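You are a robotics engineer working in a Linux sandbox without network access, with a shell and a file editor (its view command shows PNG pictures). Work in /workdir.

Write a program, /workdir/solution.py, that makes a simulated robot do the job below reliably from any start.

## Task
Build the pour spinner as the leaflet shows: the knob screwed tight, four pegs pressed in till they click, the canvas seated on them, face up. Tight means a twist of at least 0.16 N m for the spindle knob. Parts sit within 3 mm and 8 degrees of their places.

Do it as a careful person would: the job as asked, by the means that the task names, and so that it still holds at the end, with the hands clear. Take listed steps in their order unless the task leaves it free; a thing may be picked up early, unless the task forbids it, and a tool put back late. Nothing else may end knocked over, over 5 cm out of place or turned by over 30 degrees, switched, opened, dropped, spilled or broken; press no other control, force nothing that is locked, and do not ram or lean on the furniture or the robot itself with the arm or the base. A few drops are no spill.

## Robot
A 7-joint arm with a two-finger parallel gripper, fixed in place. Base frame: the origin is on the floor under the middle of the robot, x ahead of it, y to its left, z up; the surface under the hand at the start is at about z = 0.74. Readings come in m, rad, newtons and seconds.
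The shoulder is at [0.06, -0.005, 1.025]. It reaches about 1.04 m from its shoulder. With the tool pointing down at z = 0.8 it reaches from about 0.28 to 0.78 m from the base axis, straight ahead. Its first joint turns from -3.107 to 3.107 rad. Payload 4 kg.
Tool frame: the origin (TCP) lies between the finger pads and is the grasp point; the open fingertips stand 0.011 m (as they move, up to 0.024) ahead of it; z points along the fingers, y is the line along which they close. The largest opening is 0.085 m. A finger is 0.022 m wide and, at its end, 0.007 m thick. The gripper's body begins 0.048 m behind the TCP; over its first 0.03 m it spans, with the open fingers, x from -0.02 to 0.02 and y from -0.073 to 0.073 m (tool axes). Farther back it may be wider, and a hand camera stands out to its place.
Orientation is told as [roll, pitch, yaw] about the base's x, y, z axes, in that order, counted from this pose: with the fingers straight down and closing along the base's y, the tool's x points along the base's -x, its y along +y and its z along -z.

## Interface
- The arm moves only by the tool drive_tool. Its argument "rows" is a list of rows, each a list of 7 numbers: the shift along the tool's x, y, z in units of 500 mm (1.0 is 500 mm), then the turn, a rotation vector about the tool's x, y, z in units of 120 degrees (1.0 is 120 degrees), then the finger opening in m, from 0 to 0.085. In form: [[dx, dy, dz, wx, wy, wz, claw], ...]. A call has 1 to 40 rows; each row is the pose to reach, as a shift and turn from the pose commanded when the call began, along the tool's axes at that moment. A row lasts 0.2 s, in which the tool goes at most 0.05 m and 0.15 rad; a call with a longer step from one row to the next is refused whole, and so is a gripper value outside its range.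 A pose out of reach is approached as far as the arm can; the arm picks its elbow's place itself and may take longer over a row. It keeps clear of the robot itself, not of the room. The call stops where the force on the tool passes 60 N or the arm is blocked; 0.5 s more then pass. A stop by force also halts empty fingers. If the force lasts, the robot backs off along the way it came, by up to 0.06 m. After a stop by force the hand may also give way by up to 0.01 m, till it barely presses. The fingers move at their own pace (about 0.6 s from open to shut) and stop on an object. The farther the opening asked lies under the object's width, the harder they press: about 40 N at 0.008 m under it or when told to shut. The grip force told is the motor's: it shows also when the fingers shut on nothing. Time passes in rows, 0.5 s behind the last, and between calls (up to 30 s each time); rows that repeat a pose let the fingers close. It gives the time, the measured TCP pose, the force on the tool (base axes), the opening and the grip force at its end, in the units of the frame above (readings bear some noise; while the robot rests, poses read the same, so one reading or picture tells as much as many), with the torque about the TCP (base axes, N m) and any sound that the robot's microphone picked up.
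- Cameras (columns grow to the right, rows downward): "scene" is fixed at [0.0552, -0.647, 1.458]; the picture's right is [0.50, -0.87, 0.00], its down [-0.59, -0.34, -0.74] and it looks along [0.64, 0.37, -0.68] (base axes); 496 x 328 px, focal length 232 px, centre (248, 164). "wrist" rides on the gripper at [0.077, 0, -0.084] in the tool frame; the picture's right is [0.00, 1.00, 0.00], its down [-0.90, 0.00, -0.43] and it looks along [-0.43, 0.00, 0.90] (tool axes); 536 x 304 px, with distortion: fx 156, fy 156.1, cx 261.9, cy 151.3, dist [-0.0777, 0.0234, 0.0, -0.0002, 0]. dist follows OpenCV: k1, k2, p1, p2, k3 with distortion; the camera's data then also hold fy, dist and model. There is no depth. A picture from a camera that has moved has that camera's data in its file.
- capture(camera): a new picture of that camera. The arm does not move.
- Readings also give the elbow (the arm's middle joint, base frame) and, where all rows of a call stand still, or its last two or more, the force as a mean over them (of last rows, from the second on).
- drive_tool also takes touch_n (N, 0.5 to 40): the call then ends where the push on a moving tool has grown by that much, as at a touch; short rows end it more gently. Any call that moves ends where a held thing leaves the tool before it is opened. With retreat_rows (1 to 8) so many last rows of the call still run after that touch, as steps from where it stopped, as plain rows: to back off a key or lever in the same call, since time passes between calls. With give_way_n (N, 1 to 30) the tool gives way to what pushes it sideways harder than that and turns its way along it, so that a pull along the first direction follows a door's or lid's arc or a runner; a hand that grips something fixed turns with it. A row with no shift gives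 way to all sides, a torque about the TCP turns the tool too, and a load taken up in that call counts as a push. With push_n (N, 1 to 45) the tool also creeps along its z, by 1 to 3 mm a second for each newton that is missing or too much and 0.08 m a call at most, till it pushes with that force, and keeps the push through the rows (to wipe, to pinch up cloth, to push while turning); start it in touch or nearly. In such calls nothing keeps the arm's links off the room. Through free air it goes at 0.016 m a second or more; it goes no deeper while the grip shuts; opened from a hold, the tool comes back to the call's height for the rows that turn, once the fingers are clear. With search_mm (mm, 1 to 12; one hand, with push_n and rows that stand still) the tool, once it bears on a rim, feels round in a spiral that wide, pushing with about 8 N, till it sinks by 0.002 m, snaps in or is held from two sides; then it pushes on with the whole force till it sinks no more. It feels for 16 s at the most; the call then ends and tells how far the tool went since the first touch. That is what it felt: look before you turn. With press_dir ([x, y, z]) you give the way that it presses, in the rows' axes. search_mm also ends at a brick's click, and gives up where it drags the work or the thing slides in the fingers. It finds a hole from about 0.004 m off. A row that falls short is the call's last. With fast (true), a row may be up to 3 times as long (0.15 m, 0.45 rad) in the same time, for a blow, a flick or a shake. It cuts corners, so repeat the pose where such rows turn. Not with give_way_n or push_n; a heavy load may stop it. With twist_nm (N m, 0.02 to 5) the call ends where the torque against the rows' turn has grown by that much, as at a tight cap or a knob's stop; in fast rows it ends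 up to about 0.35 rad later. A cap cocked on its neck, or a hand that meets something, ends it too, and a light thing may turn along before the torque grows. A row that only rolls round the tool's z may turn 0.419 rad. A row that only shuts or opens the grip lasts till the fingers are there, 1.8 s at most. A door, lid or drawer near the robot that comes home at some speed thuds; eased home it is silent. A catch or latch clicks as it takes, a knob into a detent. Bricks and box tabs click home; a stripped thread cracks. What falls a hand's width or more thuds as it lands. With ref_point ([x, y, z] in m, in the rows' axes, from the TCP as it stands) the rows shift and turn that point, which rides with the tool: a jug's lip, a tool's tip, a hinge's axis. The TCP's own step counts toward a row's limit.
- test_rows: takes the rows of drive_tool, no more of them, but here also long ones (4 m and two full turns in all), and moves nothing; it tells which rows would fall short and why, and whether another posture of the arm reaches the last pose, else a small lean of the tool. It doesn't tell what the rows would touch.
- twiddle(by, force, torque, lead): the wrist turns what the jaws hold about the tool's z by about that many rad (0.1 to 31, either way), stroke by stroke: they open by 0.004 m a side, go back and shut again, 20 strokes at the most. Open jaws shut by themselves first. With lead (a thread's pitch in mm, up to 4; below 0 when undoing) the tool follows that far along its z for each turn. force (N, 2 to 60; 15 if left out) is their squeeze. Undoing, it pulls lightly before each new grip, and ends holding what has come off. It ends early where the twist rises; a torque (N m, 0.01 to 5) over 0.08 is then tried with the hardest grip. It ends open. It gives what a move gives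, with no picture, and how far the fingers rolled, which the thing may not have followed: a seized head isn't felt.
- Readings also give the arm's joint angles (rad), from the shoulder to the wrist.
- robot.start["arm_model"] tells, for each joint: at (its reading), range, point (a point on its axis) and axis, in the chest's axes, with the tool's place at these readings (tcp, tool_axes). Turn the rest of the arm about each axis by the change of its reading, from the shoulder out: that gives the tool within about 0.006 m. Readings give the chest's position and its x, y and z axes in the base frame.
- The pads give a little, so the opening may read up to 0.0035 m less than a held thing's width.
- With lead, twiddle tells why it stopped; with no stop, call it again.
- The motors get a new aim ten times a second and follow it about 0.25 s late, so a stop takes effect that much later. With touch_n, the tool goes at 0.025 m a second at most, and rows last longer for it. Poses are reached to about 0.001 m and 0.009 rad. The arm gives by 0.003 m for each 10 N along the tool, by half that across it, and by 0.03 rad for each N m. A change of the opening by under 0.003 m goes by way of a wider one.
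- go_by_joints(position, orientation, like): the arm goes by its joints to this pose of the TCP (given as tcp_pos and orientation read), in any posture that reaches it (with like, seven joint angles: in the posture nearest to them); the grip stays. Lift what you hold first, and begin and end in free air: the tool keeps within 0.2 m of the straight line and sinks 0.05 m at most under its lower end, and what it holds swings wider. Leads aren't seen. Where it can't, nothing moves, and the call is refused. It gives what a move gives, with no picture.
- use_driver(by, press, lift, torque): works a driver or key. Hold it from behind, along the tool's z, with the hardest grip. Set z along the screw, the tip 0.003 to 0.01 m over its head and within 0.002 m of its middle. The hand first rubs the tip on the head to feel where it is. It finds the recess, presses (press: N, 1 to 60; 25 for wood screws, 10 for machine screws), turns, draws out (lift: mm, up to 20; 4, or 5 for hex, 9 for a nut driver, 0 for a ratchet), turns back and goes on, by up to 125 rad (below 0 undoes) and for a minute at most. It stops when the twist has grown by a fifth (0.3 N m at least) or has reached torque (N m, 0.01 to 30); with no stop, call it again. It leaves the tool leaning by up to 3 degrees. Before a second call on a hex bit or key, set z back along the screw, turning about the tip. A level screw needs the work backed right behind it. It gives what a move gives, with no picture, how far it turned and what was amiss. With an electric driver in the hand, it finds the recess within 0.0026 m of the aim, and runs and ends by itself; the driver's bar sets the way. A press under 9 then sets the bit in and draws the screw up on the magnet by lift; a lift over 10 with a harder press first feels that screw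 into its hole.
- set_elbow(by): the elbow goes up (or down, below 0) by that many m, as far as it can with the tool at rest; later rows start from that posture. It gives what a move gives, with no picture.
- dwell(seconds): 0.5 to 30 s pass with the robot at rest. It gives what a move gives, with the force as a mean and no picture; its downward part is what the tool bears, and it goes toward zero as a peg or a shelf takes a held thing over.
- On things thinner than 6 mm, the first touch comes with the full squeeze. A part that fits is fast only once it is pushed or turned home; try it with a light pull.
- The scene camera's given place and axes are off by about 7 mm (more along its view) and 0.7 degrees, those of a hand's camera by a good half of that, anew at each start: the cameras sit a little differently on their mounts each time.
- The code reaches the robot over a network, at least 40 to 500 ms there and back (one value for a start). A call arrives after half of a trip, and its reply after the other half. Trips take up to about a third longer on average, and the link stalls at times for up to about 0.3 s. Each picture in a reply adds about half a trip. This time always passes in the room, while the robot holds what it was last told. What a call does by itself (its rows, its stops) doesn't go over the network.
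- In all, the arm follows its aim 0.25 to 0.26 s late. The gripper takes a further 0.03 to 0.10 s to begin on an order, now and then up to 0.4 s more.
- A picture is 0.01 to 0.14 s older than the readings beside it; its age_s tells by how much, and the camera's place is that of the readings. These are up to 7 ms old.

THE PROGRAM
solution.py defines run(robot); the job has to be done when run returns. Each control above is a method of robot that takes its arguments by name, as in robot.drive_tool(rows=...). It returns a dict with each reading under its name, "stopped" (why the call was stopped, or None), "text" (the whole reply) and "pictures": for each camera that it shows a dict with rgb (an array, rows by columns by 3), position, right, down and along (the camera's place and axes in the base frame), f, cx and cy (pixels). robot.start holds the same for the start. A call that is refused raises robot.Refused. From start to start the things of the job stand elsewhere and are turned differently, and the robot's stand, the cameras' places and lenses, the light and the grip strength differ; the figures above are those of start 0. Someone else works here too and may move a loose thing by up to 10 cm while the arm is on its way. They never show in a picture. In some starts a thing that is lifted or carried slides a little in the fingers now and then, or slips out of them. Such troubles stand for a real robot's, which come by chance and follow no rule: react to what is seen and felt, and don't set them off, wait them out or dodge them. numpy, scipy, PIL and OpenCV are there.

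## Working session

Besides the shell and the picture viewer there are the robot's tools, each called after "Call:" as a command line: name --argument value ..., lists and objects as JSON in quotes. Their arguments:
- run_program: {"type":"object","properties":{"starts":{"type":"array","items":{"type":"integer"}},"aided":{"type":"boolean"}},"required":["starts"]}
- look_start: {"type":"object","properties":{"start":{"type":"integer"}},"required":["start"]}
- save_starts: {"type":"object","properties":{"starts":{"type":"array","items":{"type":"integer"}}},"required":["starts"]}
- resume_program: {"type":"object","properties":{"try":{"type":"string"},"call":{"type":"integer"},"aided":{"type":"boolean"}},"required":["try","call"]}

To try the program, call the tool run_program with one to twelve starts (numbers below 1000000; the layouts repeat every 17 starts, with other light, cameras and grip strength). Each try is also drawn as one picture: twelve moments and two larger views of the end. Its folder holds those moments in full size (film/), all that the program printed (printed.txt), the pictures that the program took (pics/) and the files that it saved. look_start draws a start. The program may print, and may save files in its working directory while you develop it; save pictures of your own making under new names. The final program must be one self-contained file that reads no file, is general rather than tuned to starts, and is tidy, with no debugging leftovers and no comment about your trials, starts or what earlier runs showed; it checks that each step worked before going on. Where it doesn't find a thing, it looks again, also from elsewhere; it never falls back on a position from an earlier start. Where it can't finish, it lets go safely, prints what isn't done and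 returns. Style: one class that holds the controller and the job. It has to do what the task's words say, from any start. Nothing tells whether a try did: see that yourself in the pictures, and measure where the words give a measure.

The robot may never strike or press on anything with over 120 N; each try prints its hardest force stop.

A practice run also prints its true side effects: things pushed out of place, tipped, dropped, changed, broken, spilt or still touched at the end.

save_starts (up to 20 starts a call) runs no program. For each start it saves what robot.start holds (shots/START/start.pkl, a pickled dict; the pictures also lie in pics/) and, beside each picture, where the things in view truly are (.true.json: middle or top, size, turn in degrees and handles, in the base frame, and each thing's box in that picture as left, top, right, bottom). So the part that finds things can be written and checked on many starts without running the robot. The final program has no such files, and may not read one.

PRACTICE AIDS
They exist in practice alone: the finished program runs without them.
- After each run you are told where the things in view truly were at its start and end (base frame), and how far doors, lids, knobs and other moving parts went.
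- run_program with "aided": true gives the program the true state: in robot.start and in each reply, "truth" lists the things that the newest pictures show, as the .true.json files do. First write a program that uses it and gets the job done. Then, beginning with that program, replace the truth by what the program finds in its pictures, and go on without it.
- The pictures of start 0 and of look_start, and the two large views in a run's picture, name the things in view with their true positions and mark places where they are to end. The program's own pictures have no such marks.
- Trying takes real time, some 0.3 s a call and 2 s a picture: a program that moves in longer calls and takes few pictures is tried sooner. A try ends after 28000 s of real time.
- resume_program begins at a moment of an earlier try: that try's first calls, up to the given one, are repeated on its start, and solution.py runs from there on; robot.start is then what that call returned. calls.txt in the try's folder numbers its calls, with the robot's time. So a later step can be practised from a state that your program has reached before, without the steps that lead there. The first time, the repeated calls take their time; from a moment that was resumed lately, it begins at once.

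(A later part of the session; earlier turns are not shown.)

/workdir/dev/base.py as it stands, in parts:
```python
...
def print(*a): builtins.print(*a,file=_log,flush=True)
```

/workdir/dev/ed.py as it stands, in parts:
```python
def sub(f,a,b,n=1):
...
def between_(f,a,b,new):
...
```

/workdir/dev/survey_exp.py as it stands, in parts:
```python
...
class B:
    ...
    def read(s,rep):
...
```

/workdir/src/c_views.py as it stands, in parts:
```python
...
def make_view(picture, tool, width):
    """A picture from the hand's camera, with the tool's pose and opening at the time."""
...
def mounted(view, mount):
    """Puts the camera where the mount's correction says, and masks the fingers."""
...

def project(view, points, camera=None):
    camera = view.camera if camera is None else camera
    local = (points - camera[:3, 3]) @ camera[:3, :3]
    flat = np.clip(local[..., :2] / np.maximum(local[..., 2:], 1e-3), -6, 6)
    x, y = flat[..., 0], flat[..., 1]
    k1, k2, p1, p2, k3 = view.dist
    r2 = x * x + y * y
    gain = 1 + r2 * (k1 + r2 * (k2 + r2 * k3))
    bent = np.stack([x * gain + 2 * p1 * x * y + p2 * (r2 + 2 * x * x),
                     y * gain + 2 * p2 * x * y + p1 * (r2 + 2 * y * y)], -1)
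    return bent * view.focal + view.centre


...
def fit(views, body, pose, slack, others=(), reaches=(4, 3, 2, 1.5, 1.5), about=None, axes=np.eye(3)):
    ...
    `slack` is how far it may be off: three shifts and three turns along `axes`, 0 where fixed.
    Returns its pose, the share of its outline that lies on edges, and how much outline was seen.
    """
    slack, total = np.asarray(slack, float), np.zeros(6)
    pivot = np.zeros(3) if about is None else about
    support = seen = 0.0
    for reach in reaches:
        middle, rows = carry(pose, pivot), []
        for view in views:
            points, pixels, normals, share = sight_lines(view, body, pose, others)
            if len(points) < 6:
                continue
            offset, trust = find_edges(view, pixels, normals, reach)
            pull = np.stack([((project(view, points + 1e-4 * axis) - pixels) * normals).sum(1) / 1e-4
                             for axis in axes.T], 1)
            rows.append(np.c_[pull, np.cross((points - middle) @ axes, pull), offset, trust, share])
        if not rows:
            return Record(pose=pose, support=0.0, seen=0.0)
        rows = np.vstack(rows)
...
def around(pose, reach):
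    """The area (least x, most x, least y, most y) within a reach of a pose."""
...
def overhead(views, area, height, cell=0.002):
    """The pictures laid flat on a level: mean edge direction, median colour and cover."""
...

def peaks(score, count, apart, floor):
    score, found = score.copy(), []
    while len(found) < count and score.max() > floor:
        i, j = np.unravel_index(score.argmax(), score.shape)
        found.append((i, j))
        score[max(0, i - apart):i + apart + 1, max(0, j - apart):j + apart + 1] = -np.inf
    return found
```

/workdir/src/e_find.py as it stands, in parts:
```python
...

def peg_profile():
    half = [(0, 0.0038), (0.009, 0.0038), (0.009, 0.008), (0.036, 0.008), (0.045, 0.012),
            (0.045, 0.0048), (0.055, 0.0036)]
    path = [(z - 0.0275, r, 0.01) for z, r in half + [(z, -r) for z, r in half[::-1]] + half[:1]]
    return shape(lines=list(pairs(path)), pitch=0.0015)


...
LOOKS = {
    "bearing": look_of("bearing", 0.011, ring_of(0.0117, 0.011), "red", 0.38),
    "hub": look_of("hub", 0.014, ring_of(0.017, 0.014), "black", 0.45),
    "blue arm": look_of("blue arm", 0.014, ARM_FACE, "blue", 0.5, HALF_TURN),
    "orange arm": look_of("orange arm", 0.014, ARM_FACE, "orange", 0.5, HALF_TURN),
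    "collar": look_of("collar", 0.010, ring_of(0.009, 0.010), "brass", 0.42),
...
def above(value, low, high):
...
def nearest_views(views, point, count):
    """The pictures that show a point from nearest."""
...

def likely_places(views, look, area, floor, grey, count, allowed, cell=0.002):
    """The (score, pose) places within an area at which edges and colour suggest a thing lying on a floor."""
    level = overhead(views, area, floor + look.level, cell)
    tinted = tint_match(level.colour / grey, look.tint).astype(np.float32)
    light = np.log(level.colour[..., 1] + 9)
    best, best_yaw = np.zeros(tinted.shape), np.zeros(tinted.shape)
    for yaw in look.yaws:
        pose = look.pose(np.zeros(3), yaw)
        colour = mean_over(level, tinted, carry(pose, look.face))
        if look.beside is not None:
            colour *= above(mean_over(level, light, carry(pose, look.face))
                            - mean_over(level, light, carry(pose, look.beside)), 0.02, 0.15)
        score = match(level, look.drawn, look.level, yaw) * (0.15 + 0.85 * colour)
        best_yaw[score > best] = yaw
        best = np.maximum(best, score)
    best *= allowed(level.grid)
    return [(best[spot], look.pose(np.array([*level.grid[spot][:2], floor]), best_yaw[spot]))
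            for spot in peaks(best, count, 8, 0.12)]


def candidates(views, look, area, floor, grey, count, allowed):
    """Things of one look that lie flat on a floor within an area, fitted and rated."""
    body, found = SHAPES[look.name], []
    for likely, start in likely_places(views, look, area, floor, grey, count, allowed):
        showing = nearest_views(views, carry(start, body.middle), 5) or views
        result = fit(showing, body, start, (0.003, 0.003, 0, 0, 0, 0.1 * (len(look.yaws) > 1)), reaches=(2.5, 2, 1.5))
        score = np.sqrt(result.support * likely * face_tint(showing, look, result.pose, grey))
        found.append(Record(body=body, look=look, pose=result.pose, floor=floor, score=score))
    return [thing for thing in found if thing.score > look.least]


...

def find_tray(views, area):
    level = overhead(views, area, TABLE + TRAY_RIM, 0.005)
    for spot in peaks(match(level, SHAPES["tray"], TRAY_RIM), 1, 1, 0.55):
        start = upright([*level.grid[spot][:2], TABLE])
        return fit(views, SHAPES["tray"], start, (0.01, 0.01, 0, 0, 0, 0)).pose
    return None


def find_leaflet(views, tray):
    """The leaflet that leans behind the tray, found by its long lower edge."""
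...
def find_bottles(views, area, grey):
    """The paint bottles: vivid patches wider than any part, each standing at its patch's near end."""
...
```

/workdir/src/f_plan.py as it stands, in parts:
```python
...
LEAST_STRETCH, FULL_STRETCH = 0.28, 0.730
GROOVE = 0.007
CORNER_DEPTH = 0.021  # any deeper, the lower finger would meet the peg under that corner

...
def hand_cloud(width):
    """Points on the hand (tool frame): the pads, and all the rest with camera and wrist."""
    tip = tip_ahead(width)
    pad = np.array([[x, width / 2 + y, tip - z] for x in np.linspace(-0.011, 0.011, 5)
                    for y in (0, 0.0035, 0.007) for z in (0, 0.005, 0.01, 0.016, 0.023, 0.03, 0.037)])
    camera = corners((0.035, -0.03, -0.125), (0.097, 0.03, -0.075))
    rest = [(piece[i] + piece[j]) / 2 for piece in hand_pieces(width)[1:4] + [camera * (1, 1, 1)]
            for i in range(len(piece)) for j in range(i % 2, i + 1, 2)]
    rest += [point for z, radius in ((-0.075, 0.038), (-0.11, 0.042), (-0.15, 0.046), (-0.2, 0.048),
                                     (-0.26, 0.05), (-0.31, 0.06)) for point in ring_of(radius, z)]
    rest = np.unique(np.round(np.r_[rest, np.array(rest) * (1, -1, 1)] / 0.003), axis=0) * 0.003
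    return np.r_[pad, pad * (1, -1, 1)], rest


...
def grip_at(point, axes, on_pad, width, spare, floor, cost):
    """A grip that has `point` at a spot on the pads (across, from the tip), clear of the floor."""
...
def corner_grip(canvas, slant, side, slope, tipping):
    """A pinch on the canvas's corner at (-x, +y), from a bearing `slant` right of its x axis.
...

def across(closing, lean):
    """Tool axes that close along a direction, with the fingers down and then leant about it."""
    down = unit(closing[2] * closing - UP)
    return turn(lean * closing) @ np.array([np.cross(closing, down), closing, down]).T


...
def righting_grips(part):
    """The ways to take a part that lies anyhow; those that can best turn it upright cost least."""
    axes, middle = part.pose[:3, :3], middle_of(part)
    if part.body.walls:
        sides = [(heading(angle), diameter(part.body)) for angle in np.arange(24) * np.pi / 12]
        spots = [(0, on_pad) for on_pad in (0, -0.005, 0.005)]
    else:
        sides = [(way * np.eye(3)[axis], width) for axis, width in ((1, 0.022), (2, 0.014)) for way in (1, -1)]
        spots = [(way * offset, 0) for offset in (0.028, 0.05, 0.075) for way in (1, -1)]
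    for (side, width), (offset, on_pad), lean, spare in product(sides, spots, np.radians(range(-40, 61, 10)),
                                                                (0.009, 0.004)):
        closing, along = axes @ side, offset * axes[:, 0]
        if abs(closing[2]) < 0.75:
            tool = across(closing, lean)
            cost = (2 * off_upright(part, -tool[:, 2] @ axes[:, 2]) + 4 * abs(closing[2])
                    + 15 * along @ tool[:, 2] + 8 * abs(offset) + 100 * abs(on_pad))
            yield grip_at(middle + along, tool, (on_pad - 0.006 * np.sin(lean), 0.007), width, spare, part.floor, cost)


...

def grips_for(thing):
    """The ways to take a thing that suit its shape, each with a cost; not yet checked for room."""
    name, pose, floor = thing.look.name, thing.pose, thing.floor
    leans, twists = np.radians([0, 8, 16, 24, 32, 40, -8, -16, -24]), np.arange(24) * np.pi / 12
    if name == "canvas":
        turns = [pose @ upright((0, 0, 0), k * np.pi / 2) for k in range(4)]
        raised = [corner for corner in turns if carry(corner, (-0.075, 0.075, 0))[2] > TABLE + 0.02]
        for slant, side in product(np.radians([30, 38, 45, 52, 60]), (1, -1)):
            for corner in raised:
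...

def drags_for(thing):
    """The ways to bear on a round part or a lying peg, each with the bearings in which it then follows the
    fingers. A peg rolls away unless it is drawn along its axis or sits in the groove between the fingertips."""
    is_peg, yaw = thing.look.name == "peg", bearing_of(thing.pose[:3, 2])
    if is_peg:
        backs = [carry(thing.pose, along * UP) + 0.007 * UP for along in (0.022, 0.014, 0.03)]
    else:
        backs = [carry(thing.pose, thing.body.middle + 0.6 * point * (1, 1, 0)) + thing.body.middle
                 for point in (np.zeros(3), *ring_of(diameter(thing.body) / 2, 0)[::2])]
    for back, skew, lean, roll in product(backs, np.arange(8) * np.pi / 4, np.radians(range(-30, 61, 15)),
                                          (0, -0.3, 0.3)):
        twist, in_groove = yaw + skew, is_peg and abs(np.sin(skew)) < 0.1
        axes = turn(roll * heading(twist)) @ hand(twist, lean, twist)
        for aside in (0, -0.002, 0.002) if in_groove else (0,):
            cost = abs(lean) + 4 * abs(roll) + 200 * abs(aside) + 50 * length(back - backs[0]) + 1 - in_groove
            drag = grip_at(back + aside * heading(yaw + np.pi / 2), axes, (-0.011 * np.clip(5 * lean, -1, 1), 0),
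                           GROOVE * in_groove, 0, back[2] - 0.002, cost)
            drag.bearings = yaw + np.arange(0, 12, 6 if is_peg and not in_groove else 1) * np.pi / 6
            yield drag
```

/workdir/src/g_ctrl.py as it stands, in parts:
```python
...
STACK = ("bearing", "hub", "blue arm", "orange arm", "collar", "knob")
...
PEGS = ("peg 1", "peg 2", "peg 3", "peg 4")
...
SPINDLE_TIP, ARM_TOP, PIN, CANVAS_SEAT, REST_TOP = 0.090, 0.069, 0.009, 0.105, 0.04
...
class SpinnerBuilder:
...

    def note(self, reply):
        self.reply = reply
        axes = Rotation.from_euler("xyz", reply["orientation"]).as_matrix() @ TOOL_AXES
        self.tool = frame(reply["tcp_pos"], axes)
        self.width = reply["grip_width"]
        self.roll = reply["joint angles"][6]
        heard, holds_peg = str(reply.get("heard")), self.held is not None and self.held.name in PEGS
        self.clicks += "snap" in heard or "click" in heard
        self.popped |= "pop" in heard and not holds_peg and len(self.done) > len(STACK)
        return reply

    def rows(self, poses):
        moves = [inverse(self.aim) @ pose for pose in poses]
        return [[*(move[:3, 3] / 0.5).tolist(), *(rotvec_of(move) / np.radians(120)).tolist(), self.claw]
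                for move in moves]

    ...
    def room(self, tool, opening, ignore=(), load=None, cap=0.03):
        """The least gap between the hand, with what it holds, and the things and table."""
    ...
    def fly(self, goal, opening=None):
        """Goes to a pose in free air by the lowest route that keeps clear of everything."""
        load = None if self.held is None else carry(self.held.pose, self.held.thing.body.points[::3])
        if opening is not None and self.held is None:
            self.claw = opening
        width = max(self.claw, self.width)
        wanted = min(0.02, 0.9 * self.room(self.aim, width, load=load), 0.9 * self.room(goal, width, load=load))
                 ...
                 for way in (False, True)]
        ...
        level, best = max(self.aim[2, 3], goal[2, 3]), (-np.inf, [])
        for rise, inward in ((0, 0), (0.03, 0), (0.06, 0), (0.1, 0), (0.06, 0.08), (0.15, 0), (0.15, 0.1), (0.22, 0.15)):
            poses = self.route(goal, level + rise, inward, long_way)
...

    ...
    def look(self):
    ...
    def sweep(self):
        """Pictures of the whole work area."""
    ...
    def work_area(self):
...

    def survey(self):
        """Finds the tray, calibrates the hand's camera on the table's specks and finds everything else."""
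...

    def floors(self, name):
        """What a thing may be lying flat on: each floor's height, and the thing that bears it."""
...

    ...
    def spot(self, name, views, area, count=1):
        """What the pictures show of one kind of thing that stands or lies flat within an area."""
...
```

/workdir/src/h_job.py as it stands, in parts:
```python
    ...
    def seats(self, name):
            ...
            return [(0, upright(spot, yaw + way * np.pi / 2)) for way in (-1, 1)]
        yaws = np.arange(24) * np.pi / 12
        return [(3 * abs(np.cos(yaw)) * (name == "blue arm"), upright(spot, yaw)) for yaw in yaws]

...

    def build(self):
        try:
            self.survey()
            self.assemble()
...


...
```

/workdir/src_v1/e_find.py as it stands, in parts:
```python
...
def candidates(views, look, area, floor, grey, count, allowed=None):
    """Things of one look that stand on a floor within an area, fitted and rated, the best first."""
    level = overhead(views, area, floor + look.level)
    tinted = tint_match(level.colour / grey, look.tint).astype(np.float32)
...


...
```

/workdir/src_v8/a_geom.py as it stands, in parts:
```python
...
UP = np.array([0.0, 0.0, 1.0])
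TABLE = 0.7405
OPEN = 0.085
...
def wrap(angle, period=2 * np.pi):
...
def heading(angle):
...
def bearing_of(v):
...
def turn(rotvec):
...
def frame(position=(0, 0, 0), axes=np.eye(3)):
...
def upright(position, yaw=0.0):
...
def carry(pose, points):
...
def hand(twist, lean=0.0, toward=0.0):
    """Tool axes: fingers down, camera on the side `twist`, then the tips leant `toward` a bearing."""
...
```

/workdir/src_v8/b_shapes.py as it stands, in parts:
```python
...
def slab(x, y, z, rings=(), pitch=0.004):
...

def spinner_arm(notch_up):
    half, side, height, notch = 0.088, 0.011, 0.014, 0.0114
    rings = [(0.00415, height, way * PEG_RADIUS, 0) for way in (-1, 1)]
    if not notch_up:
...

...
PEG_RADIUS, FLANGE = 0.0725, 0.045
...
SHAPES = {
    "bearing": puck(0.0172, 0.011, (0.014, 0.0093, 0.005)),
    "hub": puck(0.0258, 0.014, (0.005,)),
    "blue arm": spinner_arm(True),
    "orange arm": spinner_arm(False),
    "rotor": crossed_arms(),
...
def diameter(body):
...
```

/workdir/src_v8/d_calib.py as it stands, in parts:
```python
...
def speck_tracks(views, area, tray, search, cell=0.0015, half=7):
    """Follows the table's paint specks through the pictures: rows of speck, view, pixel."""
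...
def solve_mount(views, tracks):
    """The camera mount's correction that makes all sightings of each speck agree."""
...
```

```bash
cd /workdir; cat src/[a-y]_*.py > /tmp/all.py; awk 'length>120{print FILENAME": "FNR": "length}' src/*.py; python -m pyflakes /tmp/all.py 2>&1 | head; python - <<'EOF'
import ast,re
s=open('/tmp/all.py').read(); t=ast.parse(s)
names=[]
for n in ast.walk(t):
    if isinstance(n,ast.FunctionDef): names.append((n.name,ast.get_docstring(n) is not None,n.end_lineno-n.lineno+1))
for n in t.body:
    if isinstance(n,ast.Assign):
        for x in ast.walk(n.targets[0]):
            if isinstance(x,ast.Name): names.append((x.id,True,0))
for n,d,l in names:
    c=len(re.findall(r'\b'+n+r'\b',s))
    if c<2: print('unused',n)
print('no doc:',[(n,l) for n,d,l in names if not d and l>3])
print('long:',[(n,l) for n,d,l in names if l>28])
EOF
grep -n "#" /tmp/all.py | grep -v -- "-----"
```

```text
src/g_ctrl.py: 150: 121
python3.13: No module named pyflakes
unused __init__
no doc: [('frame', 4), ('shape', 15), ('spinner_arm', 9), ('crossed_arms', 5), ('peg_rack', 4), ('project', 11), ('sample', 5), ('peaks', 7), ('peg_profile', 5), ('find_tray', 6), ('misses', 7), ('shows_holes', 8), ('__init__', 18), ('note', 10), ('rows', 4), ('build', 9)]
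long: [('fit', 33), ('speck_tracks', 32), ('grips_for', 41), ('survey', 36)]
105:# A shape is a set of turned walls (z0, z1, r0, r1, bore) and blocks (low corner, high corner)
106:# with the edges that a camera sees on it. Its origin is the middle of its underside.
591:# How a peg rests on the tray's rim: its middle's radius and height, its nub's bearing from outward, its tilt.
795:CORNER_DEPTH = 0.021  # any deeper, the lower finger would meet the peg under that corner
1025:# Places to look from: ahead of and left of the tray, height, twist, lean and its bearing.
```

```bash
cd /workdir; cat > /tmp/e2.py <<'EOF'
exec(open('/workdir/dev/ed.py').read())
sub('g_ctrl.py','''        for rise, inward in ((0, 0), (0.03, 0), (0.06, 0), (0.1, 0), (0.06, 0.08), (0.15, 0), (0.15, 0.1), (0.22, 0.15)):''','''        for rise, inward in DETOURS:''')
sub('g_ctrl.py','''# Places to look from:''','''# Routes to try, from the most direct on: how much higher, and how much nearer to the robot.
DETOURS = ((0, 0), (0.03, 0), (0.06, 0), (0.1, 0), (0.06, 0.08), (0.15, 0), (0.15, 0.1), (0.22, 0.15))
# Places to look from:''')
sub('g_ctrl.py','''    def note(self, reply):
''','''    def note(self, reply):
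        """Takes in a reply: the tool's pose, the opening and the sounds of pegs going in or coming out."""
''')
sub('g_ctrl.py','''    def rows(self, poses):
''','''    def rows(self, poses):
        """The poses as rows for drive_tool."""
''')
sub('h_job.py','''    def build(self):
''','''    def build(self):
        """Does the whole job, ends with the hand clear and tells what, if anything, is left undone."""
''')
sub('e_find.py','count, allowed, cell=0.002):','count, allowed):')
sub('e_find.py','level = overhead(views, area, floor + look.level, cell)','level = overhead(views, area, floor + look.level)')
sub('e_find.py','''def find_tray(views, area):
''','''def find_tray(views, area):
    """The pose of the spinner's base, found by its rim; None if it is not to be seen."""
''')
sub('e_find.py','''def peg_profile():
''','''def peg_profile():
    """The outline of a lying peg as seen from above."""
''')
sub('c_views.py','''def project(view, points, camera=None):
    camera = view.camera if camera is None else camera
    local = (points - camera[:3, 3]) @ camera[:3, :3]
''','''def project(view, points):
    """The pixels at which a picture shows points of the base frame."""
    local = (points - view.eye) @ view.camera[:3, :3]
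''')
sub('c_views.py','''def peaks(score, count, apart, floor):
''','''def peaks(score, count, apart, floor):
    """The cells of the highest scores over a floor that lie some cells apart."""
''')
sub('b_shapes.py','''def spinner_arm(notch_up):
''','''def spinner_arm(notch_up):
    """An arm with its three holes; the notch in its middle shows only if it faces up."""
''')
sub('f_plan.py','[camera * (1, 1, 1)]','[camera]')
sub('f_plan.py','def across(closing, lean):','def closing_along(closing, lean):')
sub('f_plan.py','tool = across(closing, lean)','tool = closing_along(closing, lean)')
between_('f_plan.py','def grips_for(thing):','def drags_for(','''def canvas_grips(canvas):
    """Pinches on those corners of the canvas that stand clear of the table."""
    turns = [canvas.pose @ upright((0, 0, 0), k * np.pi / 2) for k in range(4)]
    raised = [corner for corner in turns if carry(corner, (-0.075, 0.075, 0))[2] > TABLE + 0.02]
    for slant, side, corner in product(np.radians([30, 38, 45, 52, 60]), (1, -1), raised):
        yield corner_grip(corner, slant, side, 0, 0)
        for slope, tipping in product(np.radians([25, 30, 35, 45]), np.radians([12, 16, 20, 24, 28])):
            yield corner_grip(corner, slant, side, slope, tipping)


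def arm_grips(arm):
    """Grips across a spinner arm, beside its middle so that the spindle can pass."""
    for way, spare in product((0, np.pi), (0.008, 0.004)):
        twist = bearing_of(arm.pose[:3, 0]) + way
        for offset, lean, roll in product((0.028, 0.045, -0.028, -0.045), LEANS, (0, -0.2, 0.2)):
            axes = turn(roll * heading(twist)) @ hand(twist, lean, twist)
            point = arm.pose[:3, 3] - (offset + 0.012 * np.sign(offset) * abs(lean)) * heading(twist)
            yield grip_at(point, axes, (0, 0), 0.022, spare, arm.floor,
                          1.5 * abs(lean) + 15 * abs(roll) + 0.7 * (offset < 0) + 0.8 * (abs(offset) > 0.03))


def lying_peg_grips(peg):
    """Grips on a lying peg's body; those that slant toward its pin, and so can stand it up, cost least."""
    for way, lean, roll, spare in product((0, np.pi), STEEP_LEANS, (0, -0.25, 0.25), (0.008, 0.005)):
        twist = bearing_of(peg.pose[:3, 2]) + way
        axes = turn(roll * heading(twist)) @ hand(twist, lean, twist)
        toward_pin = -axes[:, 2] @ peg.pose[:3, 2]
        point = carry(peg.pose, (0.023 if toward_pin > 0.3 else 0.018) * UP) - 0.008 * UP
        yield grip_at(point, axes, (-0.011 * np.clip(3 * lean, -1, 1), 0), 0.016, spare, peg.floor,
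                      5 * abs(roll) + abs(toward_pin - 0.6) + 6 * above(toward_pin, 0.75, 0.95))


def nub_grips(peg):
    """Grips on a standing peg's nub, with the fingertips just over the flange on which they will press."""
    for twist, lean, spare in product(TWISTS, np.r_[LEANS, 0.84, 0.96], (0.008, 0.004)):
        grip = grip_at(FLANGE * UP, hand(twist, lean, twist), (np.clip(-0.028 * lean, -0.009, 0.009), 0), 0.009,
                       spare, FLANGE - 0.0007, 1.5 * abs(lean))
        grip.entry = grip.tool = peg.pose @ grip.tool
        grip.askew = abs(lean) > 0.45
        yield grip


def round_grips(part):
    """Grips across a round part that lies flat."""
    for twist, lean, spare in product(TWISTS, LEANS, (0.009, 0.004)):
        yield grip_at(part.pose[:3, 3], hand(twist, lean, twist), (-0.011 * np.sin(lean), 0), diameter(part.body),
                      spare, part.floor, 1.5 * abs(lean))


def grips_for(thing):
    """The ways to take a thing that suit its shape, each with a cost; not yet checked for room."""
    if thing.look.name == "canvas":
        return canvas_grips(thing)
    if thing.look.name == "peg":
        return nub_grips(thing) if thing.look is LOOKS["peg"] else lying_peg_grips(thing)
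    return round_grips(thing) if thing.body.walls else arm_grips(thing)


''')
sub('f_plan.py','''GROOVE = 0.007
''','''TWISTS = np.arange(24) * np.pi / 12
LEANS, STEEP_LEANS = np.radians([0, 8, 16, 24, 32, 40, -8, -16, -24]), np.radians(range(-40, 61, 10))
GROOVE = 0.007
''')
sub('f_plan.py','for angle in np.arange(24) * np.pi / 12]','for angle in TWISTS]')
sub('f_plan.py','''product(sides, spots, np.radians(range(-40, 61, 10)),
                                                                (0.009, 0.004)):''','''product(sides, spots, STEEP_LEANS, (0.009, 0.004)):''')
sub('h_job.py','''        yaws = np.arange(24) * np.pi / 12
        return [(3 * abs(np.cos(yaw)) * (name == "blue arm"), upright(spot, yaw)) for yaw in yaws]''','''        return [(3 * abs(np.cos(yaw)) * (name == "blue arm"), upright(spot, yaw)) for yaw in TWISTS]''')
between_('g_ctrl.py','    def survey(self):','    def floors(','''    def seek_tray(self):
        """Looks for the tray from where the hand starts, then from other places; returns the pictures."""
        views = [make_view(self.robot.start["pictures"]["wrist"], self.tool, self.width)]
        places = [0.0, -0.35, 0.3]
        while (tray := find_tray(views[-1:], (0.25, 1.0, -0.8, 0.6))) is None:
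            if not places:
                raise RuntimeError("the spinner's base is nowhere to be seen")
            self.fly(frame((0.5, places.pop(0), TABLE + 0.28), hand(0, 0.3, 0)), OPEN)
            views.append(self.look())
        self.things["tray"] = Record(body=SHAPES["tray"], pose=tray)
        return views

    def calibrate(self, views):
        """Corrects the hand camera's mount, and the pictures with it, by the table's specks; takes its colour."""
        area = self.work_area()
        for search in (14, 3):
            tracks = speck_tracks(views, area, self.things["tray"].pose[:3, 3], search)
            if len(tracks) >= 30:
                self.mount = solve_mount(views, tracks)
                views = [mounted(view, self.mount) for view in views]
        level = overhead(views, area, TABLE, 0.01)
        self.grey = np.median(level.colour[level.cover > 0.2], 0)

    def survey(self):
        """Looks over the table and finds the parts and all that stands in the way."""
        views = self.seek_tray() + self.sweep()
        self.calibrate(views)
        area, tray = self.work_area(), self.things["tray"].pose
        closer = find_tray(nearest_views(views, tray[:3, 3], 7) or views, around(tray, 0.28))
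        if closer is not None:
            tray = self.things["tray"].pose = closer
        leaflet = find_leaflet(views, tray[:3, 3])
        if leaflet is not None:
            self.things["leaflet"] = Record(body=slab(0.33, 0.44, 0.15), pose=leaflet @ frame((0, 0, -0.143)))
        for index, pose in enumerate(find_bottles(views, area, self.grey)):
            self.things[f"bottle {index}"] = Record(body=SHAPES["bottle"], pose=pose)
        for names in [("canvas",), ("rack",)] + [(name,) for name in STACK] + [PEGS]:
            for name, thing in zip(names, self.spot(names[0], views, area, len(names))):
                self.things[name] = thing
        if "canvas" in self.things:
            canvas = self.things["canvas"].pose
            rest = upright(canvas[:3, 3] - REST_TOP * UP, wrap(bearing_of(canvas[:3, 0]), np.pi / 2))
            self.things["rest"] = Record(body=SHAPES["rest"], pose=rest)

''')
EOF
cp -r src src_v9; python /tmp/e2.py; grep -n "project(" src/*.py | grep -c camera; dev/mk
```

```text
0
2092 solution.py
```

```bash
cd /workdir; python - <<'EOF'
exec(open('/workdir/dev/ed.py').read())
sub('g_ctrl.py','''                views = [mounted(view, self.mount) for view in views]
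''','''                for view in views:
                    mounted(view, self.mount)
''')
sub('g_ctrl.py','''"""Corrects the hand camera's mount, and the pictures with it, by the table's specks; takes its colour."""''','''"""Corrects the hand camera's mount and the pictures by the table's specks; notes the table's colour."""''')
EOF
dev/mk
```

```text
2093 solution.py
```

Call:
run_program --starts '[169,170,171,172,173,176,178,181,182,183,184,185]' --aided true

```text
start 169: the program ran to its end; ended at 780 s after 383 calls; force stops 0; side effects: none; picture: runs/038_start169/film.png
truly, at the start (base frame, m): ball bearing middle [0.689, 0.08, 0.745], turned 143.0 degrees; hub disc middle [0.769, -0.018, 0.747], turned 65.0 degrees; brass collar middle [0.547, 0.107, 0.745], turned 163.0 degrees; blue spinner arm middle [0.406, 0.018, 0.747], turned -144.0 degrees; orange spinner arm middle [0.79, 0.272, 0.747], turned 174.0 degrees; square canvas middle [0.716, -0.541, 0.788], turned -107.0 degrees; canvas peg middle [0.429, -0.427, 0.767], turned -124.0 degrees; canvas peg middle [0.393, -0.295, 0.767], turned -152.0 degrees; canvas peg middle [0.503, -0.167, 0.767], turned 156.0 degrees; canvas peg middle [0.485, -0.281, 0.767], turned -166.0 degrees; spindle knob middle [0.553, 0.022, 0.749], turned -95.0 degrees; spinner base middle [0.671, -0.22, 0.785], turned -90.0 degrees
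truly, at the end (base frame, m): blue spinner arm middle [0.671, -0.22, 0.802], turned 90.0 degrees; orange spinner arm middle [0.671, -0.22, 0.802], turned 178.0 degrees; square canvas middle [0.671, -0.222, 0.854], turned -136.0 degrees; spinner base middle [0.671, -0.22, 0.785], turned -90.0 degrees; peg rack middle [0.656, -0.41, 0.748], turned -90.0 degrees; pour spinner leaflet middle [0.932, -0.203, 0.873], turned -87.0 degrees; canvas rest middle [0.716, -0.541, 0.76], turned -107.0 degrees
the peg 3 slipped out of the fingers; trying again
the peg 3 slipped out of the fingers; trying again
The pour spinner is built.

start 170: the program ran to its end; ended at 643 s after 298 calls; force stops 0; side effects: none; picture: runs/038_start170/film.png
truly, at the start (base frame, m): ball bearing middle [0.501, 0.108, 0.745], turned -154.0 degrees; hub disc middle [0.684, -0.111, 0.747], turned -69.0 degrees; brass collar middle [0.331, -0.234, 0.745], turned 91.0 degrees; blue spinner arm middle [0.771, 0.033, 0.747], turned -102.0 degrees; orange spinner arm middle [0.519, -0.041, 0.747], turned 103.0 degrees; square canvas middle [0.72, -0.623, 0.788], turned -89.0 degrees; canvas peg middle [0.486, -0.575, 0.767], turned -162.0 degrees; canvas peg middle [0.371, -0.54, 0.75], turned 111.0 degrees; canvas peg middle [0.388, -0.355, 0.767], turned 135.0 degrees; canvas peg middle [0.451, -0.349, 0.767], turned -141.0 degrees; spindle knob middle [0.654, 0.019, 0.749], turned 99.0 degrees; peg rack middle [0.475, -0.498, 0.748], turned -91.0 degrees; spinner base middle [0.621, -0.32, 0.785], turned -90.0 degrees
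truly, at the end (base frame, m): blue spinner arm middle [0.621, -0.32, 0.802], turned 89.0 degrees; orange spinner arm middle [0.621, -0.32, 0.802], turned 179.0 degrees; square canvas middle [0.62, -0.32, 0.854], turned -45.0 degrees; spinner base middle [0.621, -0.32, 0.785], turned -90.0 degrees; pour spinner leaflet middle [0.874, -0.291, 0.873], turned -91.0 degrees; peg rack middle [0.475, -0.498, 0.748], turned -91.0 degrees; canvas rest middle [0.72, -0.623, 0.76], turned -89.0 degrees
The pour spinner is built.

start 171: the program ran to its end; ended at 674 s after 293 calls; force stops 0; side effects: none; picture: runs/038_start171/film.png
truly, at the start (base frame, m): ball bearing middle [0.474, -0.147, 0.745], turned -57.0 degrees; hub disc middle [0.348, -0.086, 0.747], turned 93.0 degrees; brass collar middle [0.657, -0.133, 0.745], turned -20.0 degrees; blue spinner arm middle [0.611, -0.191, 0.747], turned -1.0 degrees; orange spinner arm middle [0.641, -0.011, 0.747], turned 80.0 degrees; square canvas middle [0.672, -0.743, 0.788], turned -97.0 degrees; canvas peg middle [0.393, -0.524, 0.767], turned 2.0 degrees; canvas peg middle [0.696, -0.623, 0.767], turned -118.0 degrees; canvas peg middle [0.338, -0.574, 0.767], turned -3.0 degrees; canvas peg middle [0.362, -0.431, 0.767], turned -117.0 degrees; spindle knob middle [0.717, -0.037, 0.749], turned 9.0 degrees; spinner base middle [0.621, -0.37, 0.785], turned -90.0 degrees; blue squeeze bottle middle [0.906, -0.01, 0.819], turned -90.0 degrees
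truly, at the end (base frame, m): blue spinner arm middle [0.621, -0.37, 0.802], turned -93.0 degrees; orange spinner arm middle [0.621, -0.37, 0.802], turned -3.0 degrees; square canvas middle [0.621, -0.37, 0.854], turned -138.0 degrees; spinner base middle [0.621, -0.37, 0.785], turned -90.0 degrees; pour spinner leaflet middle [0.869, -0.402, 0.873], turned -90.0 degrees; peg rack middle [0.606, -0.56, 0.748], turned -90.0 degrees
The pour spinner is built.

start 172: the program ran to its end; ended at 660 s after 287 calls; force stops 0; side effects: none; picture: runs/038_start172/film.png
truly, at the start (base frame, m): ball bearing middle [0.65, -0.036, 0.745], turned -69.0 degrees; hub disc middle [0.49, -0.119, 0.747], turned 169.0 degrees; brass collar middle [0.774, -0.036, 0.745], turned -5.0 degrees; blue spinner arm middle [0.626, -0.121, 0.747], turned 24.0 degrees; orange spinner arm middle [0.709, 0.178, 0.747], turned -119.0 degrees; square canvas middle [0.596, -0.685, 0.788], turned -103.0 degrees; canvas peg middle [0.715, -0.558, 0.767], turned -69.0 degrees; canvas peg middle [0.438, -0.473, 0.767], turned 22.0 degrees; canvas peg middle [0.431, -0.289, 0.767], turned -28.0 degrees; canvas peg middle [0.479, -0.553, 0.767], turned -116.0 degrees; spindle knob middle [0.5, -0.032, 0.749], turned 26.0 degrees
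truly, at the end (base frame, m): blue spinner arm middle [0.671, -0.32, 0.802], turned -90.0 degrees; orange spinner arm middle [0.671, -0.32, 0.802], turned 179.0 degrees; square canvas middle [0.671, -0.32, 0.853], turned -136.0 degrees; spinner base middle [0.671, -0.32, 0.785], turned -90.0 degrees; peg rack middle [0.656, -0.51, 0.748], turned -90.0 degrees; pour spinner leaflet middle [0.936, -0.333, 0.873], turned -90.0 degrees
The pour spinner is built.

start 173: the program ran to its end; ended at 712 s after 296 calls; force stops 0; side effects: none; picture: runs/038_start173/film.png
truly, at the start (base frame, m): ball bearing middle [0.738, 0.09, 0.745], turned -31.0 degrees; hub disc middle [0.659, 0.054, 0.747], turned -111.0 degrees; brass collar middle [0.497, -0.188, 0.745], turned 148.0 degrees; blue spinner arm middle [0.511, -0.061, 0.747], turned -47.0 degrees; orange spinner arm middle [0.68, -0.151, 0.747], turned -150.0 degrees; square canvas middle [0.694, -0.736, 0.788], turned -88.0 degrees; canvas peg middle [0.443, -0.493, 0.767], turned -70.0 degrees; canvas peg middle [0.433, -0.444, 0.767], turned 71.0 degrees; canvas peg middle [0.42, -0.569, 0.767], turned 69.0 degrees; spindle knob middle [0.662, -0.054, 0.749], turned -112.0 degrees; spinner base middle [0.621, -0.37, 0.785], turned -90.0 degrees; peg rack middle [0.606, -0.56, 0.748], turned -90.0 degrees
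truly, at the end (base frame, m): blue spinner arm middle [0.621, -0.37, 0.802], turned -88.0 degrees; orange spinner arm middle [0.621, -0.37, 0.802], turned -177.0 degrees; square canvas middle [0.621, -0.371, 0.854], turned -133.0 degrees; spinner base middle [0.621, -0.37, 0.785], turned -90.0 degrees; peg rack middle [0.606, -0.56, 0.748], turned -90.0 degrees; pour spinner leaflet middle [0.893, -0.33, 0.873], turned -91.0 degrees
The pour spinner is built.

start 176: the program ran to its end; ended at 929 s after 426 calls; force stops 0; side effects: none; picture: runs/038_start176/film.png
truly, at the start (base frame, m): ball bearing middle [0.768, -0.074, 0.745], turned -6.0 degrees; hub disc middle [0.769, 0.061, 0.747], turned -68.0 degrees; blue spinner arm middle [0.653, -0.069, 0.747], turned 70.0 degrees; orange spinner arm middle [0.41, -0.253, 0.747], turned 142.0 degrees; square canvas middle [0.61, -0.654, 0.788], turned -89.0 degrees; canvas peg middle [0.571, -0.493, 0.767], turned -89.0 degrees; canvas peg middle [0.49, -0.402, 0.767], turned -164.0 degrees; canvas peg middle [0.465, -0.504, 0.767], turned 69.0 degrees; canvas peg middle [0.674, -0.482, 0.75], turned 26.0 degrees; spindle knob middle [0.566, -0.003, 0.749], turned 25.0 degrees
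truly, at the end (base frame, m): blue spinner arm middle [0.671, -0.32, 0.802], turned -54.0 degrees; orange spinner arm middle [0.671, -0.32, 0.802], turned -145.0 degrees; square canvas middle [0.672, -0.321, 0.855], turned -9.0 degrees; spinner base middle [0.671, -0.32, 0.785], turned -90.0 degrees; pour spinner leaflet middle [0.938, -0.413, 0.873], turned -89.0 degrees; peg rack middle [0.708, -0.547, 0.748], turned -113.0 degrees
the bearing slipped out of the fingers; trying again
the bearing slipped out of the fingers; trying again
the bearing slipped out of the fingers; trying again
The pour spinner is built.

start 178: the program ran to its end; ended at 622 s after 252 calls; force stops 0; side effects: none; picture: runs/038_start178/film.png
truly, at the start (base frame, m): ball bearing middle [0.427, -0.212, 0.745], turned 37.0 degrees; hub disc middle [0.712, 0.097, 0.747], turned 175.0 degrees; brass collar middle [0.629, 0.062, 0.745], turned -35.0 degrees; blue spinner arm middle [0.498, 0.085, 0.747], turned -23.0 degrees; orange spinner arm middle [0.463, -0.056, 0.747], turned -38.0 degrees; square canvas middle [0.636, -0.703, 0.788], turned -86.0 degrees; canvas peg middle [0.449, -0.486, 0.767], turned -115.0 degrees; canvas peg middle [0.545, -0.582, 0.767], turned 103.0 degrees; canvas peg middle [0.369, -0.288, 0.767], turned -104.0 degrees; canvas peg middle [0.746, -0.499, 0.767], turned -133.0 degrees; spindle knob middle [0.712, -0.003, 0.749], turned -10.0 degrees; spinner base middle [0.621, -0.32, 0.785], turned -90.0 degrees; pour spinner leaflet middle [0.881, -0.257, 0.873], turned -90.0 degrees
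truly, at the end (base frame, m): blue spinner arm middle [0.621, -0.32, 0.802], turned -92.0 degrees; orange spinner arm middle [0.621, -0.32, 0.802], turned -2.0 degrees; square canvas middle [0.621, -0.321, 0.854], turned -137.0 degrees; spinner base middle [0.621, -0.32, 0.785], turned -90.0 degrees; pour spinner leaflet middle [0.881, -0.257, 0.873], turned -90.0 degrees; peg rack middle [0.606, -0.51, 0.748], turned -90.0 degrees
The pour spinner is built.

start 181: the program ran to its end; ended at 768 s after 310 calls; force stops 0; side effects: none; picture: runs/038_start181/film.png
truly, at the start (base frame, m): ball bearing middle [0.492, -0.127, 0.745], turned -37.0 degrees; hub disc middle [0.616, -0.041, 0.747], turned -166.0 degrees; brass collar middle [0.487, -0.012, 0.745], turned 155.0 degrees; blue spinner arm middle [0.653, -0.176, 0.747], turned 25.0 degrees; orange spinner arm middle [0.533, 0.074, 0.747], turned 149.0 degrees; square canvas middle [0.601, -0.71, 0.788], turned -119.0 degrees; canvas peg middle [0.339, -0.487, 0.767], turned -76.0 degrees; canvas peg middle [0.405, -0.452, 0.767], turned -2.0 degrees; canvas peg middle [0.418, -0.306, 0.767], turned -122.0 degrees; canvas peg middle [0.738, -0.603, 0.767], turned -153.0 degrees; spindle knob middle [0.381, -0.249, 0.749], turned 63.0 degrees; spinner base middle [0.621, -0.37, 0.785], turned -90.0 degrees; peg rack middle [0.606, -0.56, 0.748], turned -90.0 degrees
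truly, at the end (base frame, m): blue spinner arm middle [0.621, -0.37, 0.802], turned -91.0 degrees; orange spinner arm middle [0.621, -0.37, 0.802], turned -179.0 degrees; square canvas middle [0.621, -0.369, 0.854], turned -135.0 degrees; spinner base middle [0.621, -0.37, 0.785], turned -90.0 degrees; peg rack middle [0.606, -0.56, 0.748], turned -90.0 degrees; pour spinner leaflet middle [0.89, -0.37, 0.873], turned -90.0 degrees
The pour spinner is built.

start 182: the program ran to its end; ended at 769 s after 291 calls; force stops 0; side effects: none; picture: runs/038_start182/film.png
truly, at the start (base frame, m): ball bearing middle [0.756, -0.001, 0.745], turned 88.0 degrees; hub disc middle [0.715, -0.086, 0.747], turned -143.0 degrees; brass collar middle [0.6, -0.135, 0.745], turned 56.0 degrees; blue spinner arm middle [0.428, -0.157, 0.747], turned 71.0 degrees; orange spinner arm middle [0.602, 0.016, 0.747], turned -116.0 degrees; square canvas middle [0.781, -0.654, 0.788], turned -100.0 degrees; canvas peg middle [0.485, -0.355, 0.767], turned 164.0 degrees; canvas peg middle [0.463, -0.289, 0.767], turned -70.0 degrees; canvas peg middle [0.434, -0.484, 0.767], turned 26.0 degrees; canvas peg middle [0.722, -0.538, 0.774], turned -92.0 degrees; spindle knob middle [0.672, 0.188, 0.749], turned -172.0 degrees
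truly, at the end (base frame, m): blue spinner arm middle [0.671, -0.32, 0.802], turned 93.0 degrees; orange spinner arm middle [0.671, -0.32, 0.802], turned -176.0 degrees; square canvas middle [0.672, -0.32, 0.854], turned -43.0 degrees; spinner base middle [0.671, -0.32, 0.785], turned -90.0 degrees; pour spinner leaflet middle [0.939, -0.295, 0.873], turned -89.0 degrees; peg rack middle [0.647, -0.535, 0.748], turned -92.0 degrees
The pour spinner is built.

start 183: the program ran to its end; ended at 641 s after 288 calls; force stops 0; side effects: none; picture: runs/038_start183/film.png
truly, at the start (base frame, m): ball bearing middle [0.511, 0.199, 0.745], turned -115.0 degrees; hub disc middle [0.627, 0.242, 0.747], turned -168.0 degrees; brass collar middle [0.356, 0.031, 0.745], turned 11.0 degrees; blue spinner arm middle [0.399, -0.072, 0.747], turned 40.0 degrees; orange spinner arm middle [0.602, 0.003, 0.747], turned 43.0 degrees; square canvas middle [0.685, -0.598, 0.788], turned -84.0 degrees; canvas peg middle [0.485, -0.41, 0.767], turned -102.0 degrees; canvas peg middle [0.635, -0.386, 0.767], turned 58.0 degrees; canvas peg middle [0.451, -0.236, 0.767], turned -29.0 degrees; spinner base middle [0.621, -0.22, 0.785], turned -90.0 degrees; peg rack middle [0.662, -0.45, 0.748], turned -56.0 degrees
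truly, at the end (base frame, m): blue spinner arm middle [0.621, -0.22, 0.802], turned -87.0 degrees; orange spinner arm middle [0.621, -0.22, 0.802], turned 1.0 degrees; square canvas middle [0.621, -0.22, 0.854], turned -133.0 degrees; spinner base middle [0.621, -0.22, 0.785], turned -90.0 degrees; pour spinner leaflet middle [0.883, -0.271, 0.873], turned -89.0 degrees; peg rack middle [0.663, -0.451, 0.748], turned -56.0 degrees
The pour spinner is built.

start 184: the program ran to its end; ended at 5201 s after 2246 calls; force stops 0; side effects: none; picture: runs/038_start184/film.png
truly, at the start (base frame, m): ball bearing middle [0.717, -0.108, 0.745], turned -166.0 degrees; hub disc middle [0.616, 0.045, 0.747], turned 96.0 degrees; brass collar middle [0.723, -0.021, 0.745], turned -58.0 degrees; blue spinner arm middle [0.449, 0.089, 0.747], turned 40.0 degrees; orange spinner arm middle [0.565, -0.05, 0.747], turned -25.0 degrees; square canvas middle [0.608, -0.698, 0.788], turned -116.0 degrees; canvas peg middle [0.454, -0.384, 0.767], turned 139.0 degrees; canvas peg middle [0.696, -0.547, 0.75], turned 170.0 degrees; canvas peg middle [0.485, -0.561, 0.767], turned -150.0 degrees; spindle knob middle [0.635, -0.149, 0.749], turned -69.0 degrees; spinner base middle [0.621, -0.32, 0.785], turned -90.0 degrees; peg rack middle [0.611, -0.501, 0.748], turned -88.0 degrees; pour spinner leaflet middle [0.879, -0.313, 0.873], turned -94.0 degrees
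truly, at the end (base frame, m): hub disc middle [0.621, -0.32, 0.788], turned 68.0 degrees; brass collar middle [0.621, -0.32, 0.814], turned -55.0 degrees; blue spinner arm middle [0.621, -0.32, 0.802], turned -56.0 degrees; orange spinner arm middle [0.621, -0.32, 0.802], turned 32.0 degrees; square canvas middle [0.608, -0.698, 0.788], turned -116.0 degrees; canvas peg middle [0.581, -0.26, 0.828], turned -165.0 degrees; canvas peg middle [0.561, -0.357, 0.828], turned 168.0 degrees; canvas peg middle [0.683, -0.282, 0.827], turned -96.0 degrees; spindle knob middle [0.621, -0.32, 0.828], turned -34.0 degrees; canvas rest middle [0.608, -0.698, 0.76], turned -116.0 degrees; peg rack middle [0.611, -0.501, 0.748], turned -88.0 degrees
the peg 3 could not be taken up; trying again
the peg 3 could not be taken up; trying again
the peg 3 could not be taken up; trying again
the peg 3 could not be taken up; trying again
Stopped: the peg 3 could not be taken up
Not fitted: peg 3, canvas

start 185: the program ran to its end; ended at 681 s after 277 calls; force stops 0; side effects: none; picture: runs/038_start185/film.png
truly, at the start (base frame, m): ball bearing middle [0.622, -0.1, 0.745], turned -10.0 degrees; hub disc middle [0.435, -0.188, 0.747], turned 127.0 degrees; brass collar middle [0.622, 0.007, 0.745], turned 12.0 degrees; blue spinner arm middle [0.735, 0.153, 0.747], turned -35.0 degrees; orange spinner arm middle [0.495, 0.138, 0.747], turned 3.0 degrees; square canvas middle [0.589, -0.654, 0.788], turned -72.0 degrees; canvas peg middle [0.374, -0.378, 0.767], turned -96.0 degrees; canvas peg middle [0.74, -0.537, 0.767], turned -92.0 degrees; canvas peg middle [0.456, -0.361, 0.767], turned 177.0 degrees; canvas peg middle [0.676, -0.527,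 0.767], turned 85.0 degrees; spindle knob middle [0.393, -0.053, 0.749], turned -83.0 degrees; spinner base middle [0.621, -0.27, 0.785], turned -90.0 degrees; peg rack middle [0.606, -0.46, 0.748], turned -90.0 degrees
truly, at the end (base frame, m): blue spinner arm middle [0.621, -0.27, 0.802], turned -86.0 degrees; orange spinner arm middle [0.621, -0.27, 0.802], turned 4.0 degrees; square canvas middle [0.621, -0.27, 0.853], turned -131.0 degrees; spinner base middle [0.621, -0.27, 0.785], turned -90.0 degrees; peg rack middle [0.606, -0.46, 0.748], turned -90.0 degrees; pour spinner leaflet middle [0.892, -0.261, 0.873], turned -90.0 degrees
The pour spinner is built.
```

```bash
cd /workdir; n=$(grep -n "press_peg peg 3" runs/038_start184/log.txt | head -1 | cut -d: -f1); grep -A22 SURVEY runs/038_start184/log.txt | cut -c1-100; sed -n "$n,+420p" runs/038_start184/log.txt | grep -v "^    #\|spindle\|rotor\|look v" | cut -c1-170 | head -90
```

```text
SURVEY mount [-3.3 -0.1 -7.3]
  tray [ 0.62  -0.321  0.74 ] 0.00
  leaflet [ 0.992 -0.32   0.799] 0.00
  bottle 0 [0.912 0.038 0.74 ] 0.00
  bottle 1 [ 0.922 -0.688  0.74 ] 0.00
  bottle 2 [0.924 0.046 0.74 ] 0.00
  bottle 3 [0.924 0.115 0.74 ] 0.00
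  canvas [ 0.607 -0.697  0.781] 0.81
  rack [ 0.611 -0.501  0.74 ] 0.70
  bearing [ 0.717 -0.109  0.74 ] 0.71
  hub [0.615 0.044 0.74 ] 0.74
  blue arm [0.449 0.088 0.74 ] 0.63
  orange arm [ 0.565 -0.051  0.74 ] 0.80
  collar [ 0.723 -0.021  0.74 ] 0.77
  knob [ 0.635 -0.149  0.74 ] 0.75
  peg 1 [ 0.453 -0.384  0.74 ] 0.69
  peg 2 [ 0.484 -0.561  0.74 ] 0.64
  peg 3 [ 0.817 -0.571  0.74 ] 0.58
  peg 4 [ 0.689 -0.521  0.748] 0.47
  rest [ 0.607 -0.697  0.74 ] 0.00 [15s]
== stack bearing #22
  grip bearing direct True cost 0.00 lean 0 open 0.052 posture [ 0.67  1.14 -0.1 ] 
    #23 drive 20  [0.7173, -0.1099, 0.8254] F [0.6, -1.0, 1.4]  w 0.0526 t 46.3  
== press_peg peg 3 #184
  grip peg 3 direct False cost 2.21 lean 55 open 0.017 posture [0.71 0.52 1.23] 
  confirm True sup 0.65/119 peg 3 true [0.818, -0.571, 0.767] err [-3.2 -0.   0.5] tilt 0.0/0 
  touch False 
  grasp False w 0.0167 
  grip peg 3 direct False cost 1.68 lean 55 open 0.025 posture [0.71 0.52 1.25] 
  confirm False sup 0.15/120 peg 3 true [0.825, -0.591, 0.75] err [-10.2  20.   17.5] tilt 0.0/83 
== search peg 3 #200
  spot peg 3 [(array([ 0.813, -0.568,  0.748]), np.float64(0.48), 1.5)] 
  spot peg 3 [(array([ 0.813, -0.567,  0.748]), np.float64(0.49), 1.5)] 
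  grip peg 3 NONE 
== make_room peg 3 #207
== drag  #207
  touch False 
  touch True 
== search peg 3 #219
  spot peg 3 [(array([ 0.817, -0.576,  0.748]), np.float64(0.48), 1.5)] 
  spot peg 3 [(array([ 0.817, -0.576,  0.748]), np.float64(0.48), 1.5)] 
  grip peg 3 NONE 
== make_room peg 3 #226
== drag  #226
  touch False 
  touch True 
== search peg 3 #237
  spot peg 3 [(array([ 0.849, -0.618,  0.748]), np.float64(0.34), 1.5)] 
  spot peg 3 [(array([ 0.849, -0.618,  0.748]), np.float64(0.35), 1.5)] 
  spot peg 3 [(array([ 0.849, -0.618,  0.748]), np.float64(0.36), 1.5)] 
  grip peg 3 NONE 
== make_room peg 3 #266
== drag  #266
  touch False 
  touch True 
== search peg 3 #279
  spot peg 3 [(array([ 0.825, -0.569,  0.748]), np.float64(0.47), 1.5)] 
  spot peg 3 [(array([ 0.825, -0.569,  0.748]), np.float64(0.47), 1.5)] 
  grip peg 3 NONE 
== make_room peg 3 #286
== drag  #286
  touch False 
  touch True 
== search peg 3 #299
  spot peg 3 [(array([ 0.82 , -0.575,  0.748]), np.float64(0.43), 1.5)] 
  spot peg 3 [(array([ 0.82 , -0.575,  0.748]), np.float64(0.42), 1.5)] 
  spot peg 3 [(array([ 0.82 , -0.575,  0.748]), np.float64(0.35), 1.5)] 
  grip peg 3 NONE 
== make_room peg 3 #328
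== drag  #328
  touch False 
  touch True 
== search peg 3 #341
  spot peg 3 [(array([ 0.838, -0.635,  0.748]), np.float64(0.42), 1.5)] 
  spot peg 3 [(array([ 0.838, -0.635,  0.748]), np.float64(0.4), 1.5)] 
  spot peg 3 [(array([ 0.838, -0.634,  0.748]), np.float64(0.37), 1.5)] 
  grip peg 3 NONE 
== make_room peg 3 #370
== drag  #370
  touch True 
== search peg 3 #382
  spot peg 3 [(array([ 0.799, -0.59 ,  0.748]), np.float64(0.52), 1.5)] 
  spot peg 3 [(array([ 0.799, -0.59 ,  0.748]), np.float64(0.51), 1.5)] 
  grip peg 3 NONE 
== make_room peg 3 #389
== drag  #389
  touch False 
  touch True 
== search peg 3 #398
  spot peg 3 [(array([ 0.856, -0.626,  0.748]), np.float64(0.41), 1.5)] 
  spot peg 3 [(array([ 0.857, -0.627,  0.748]), np.float64(0.41), 1.5)] 
  spot peg 3 [(array([ 0.857, -0.626,  0.748]), np.float64(0.41), 1.5)] 
  grip peg 3 NONE 
== make_room peg 3 #426
== drag  #426
  touch False 
  touch True 
== search peg 3 #438
  spot peg 3 [(array([ 0.83 , -0.577,  0.748]), np.float64(0.48), 1.5)] 
  spot peg 3 [(array([ 0.829, -0.577,  0.748]), np.float64(0.47), 1.5)] 
  grip peg 3 NONE 
== make_room peg 3 #445
== search peg 3 #445
  spot peg 3 [(array([ 0.829, -0.578,  0.748]), np.float64(0.44), 1.5)] 
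  spot peg 3 [(array([ 0.829, -0.578,  0.748]), np.float64(0.42), 1.5)] 
```

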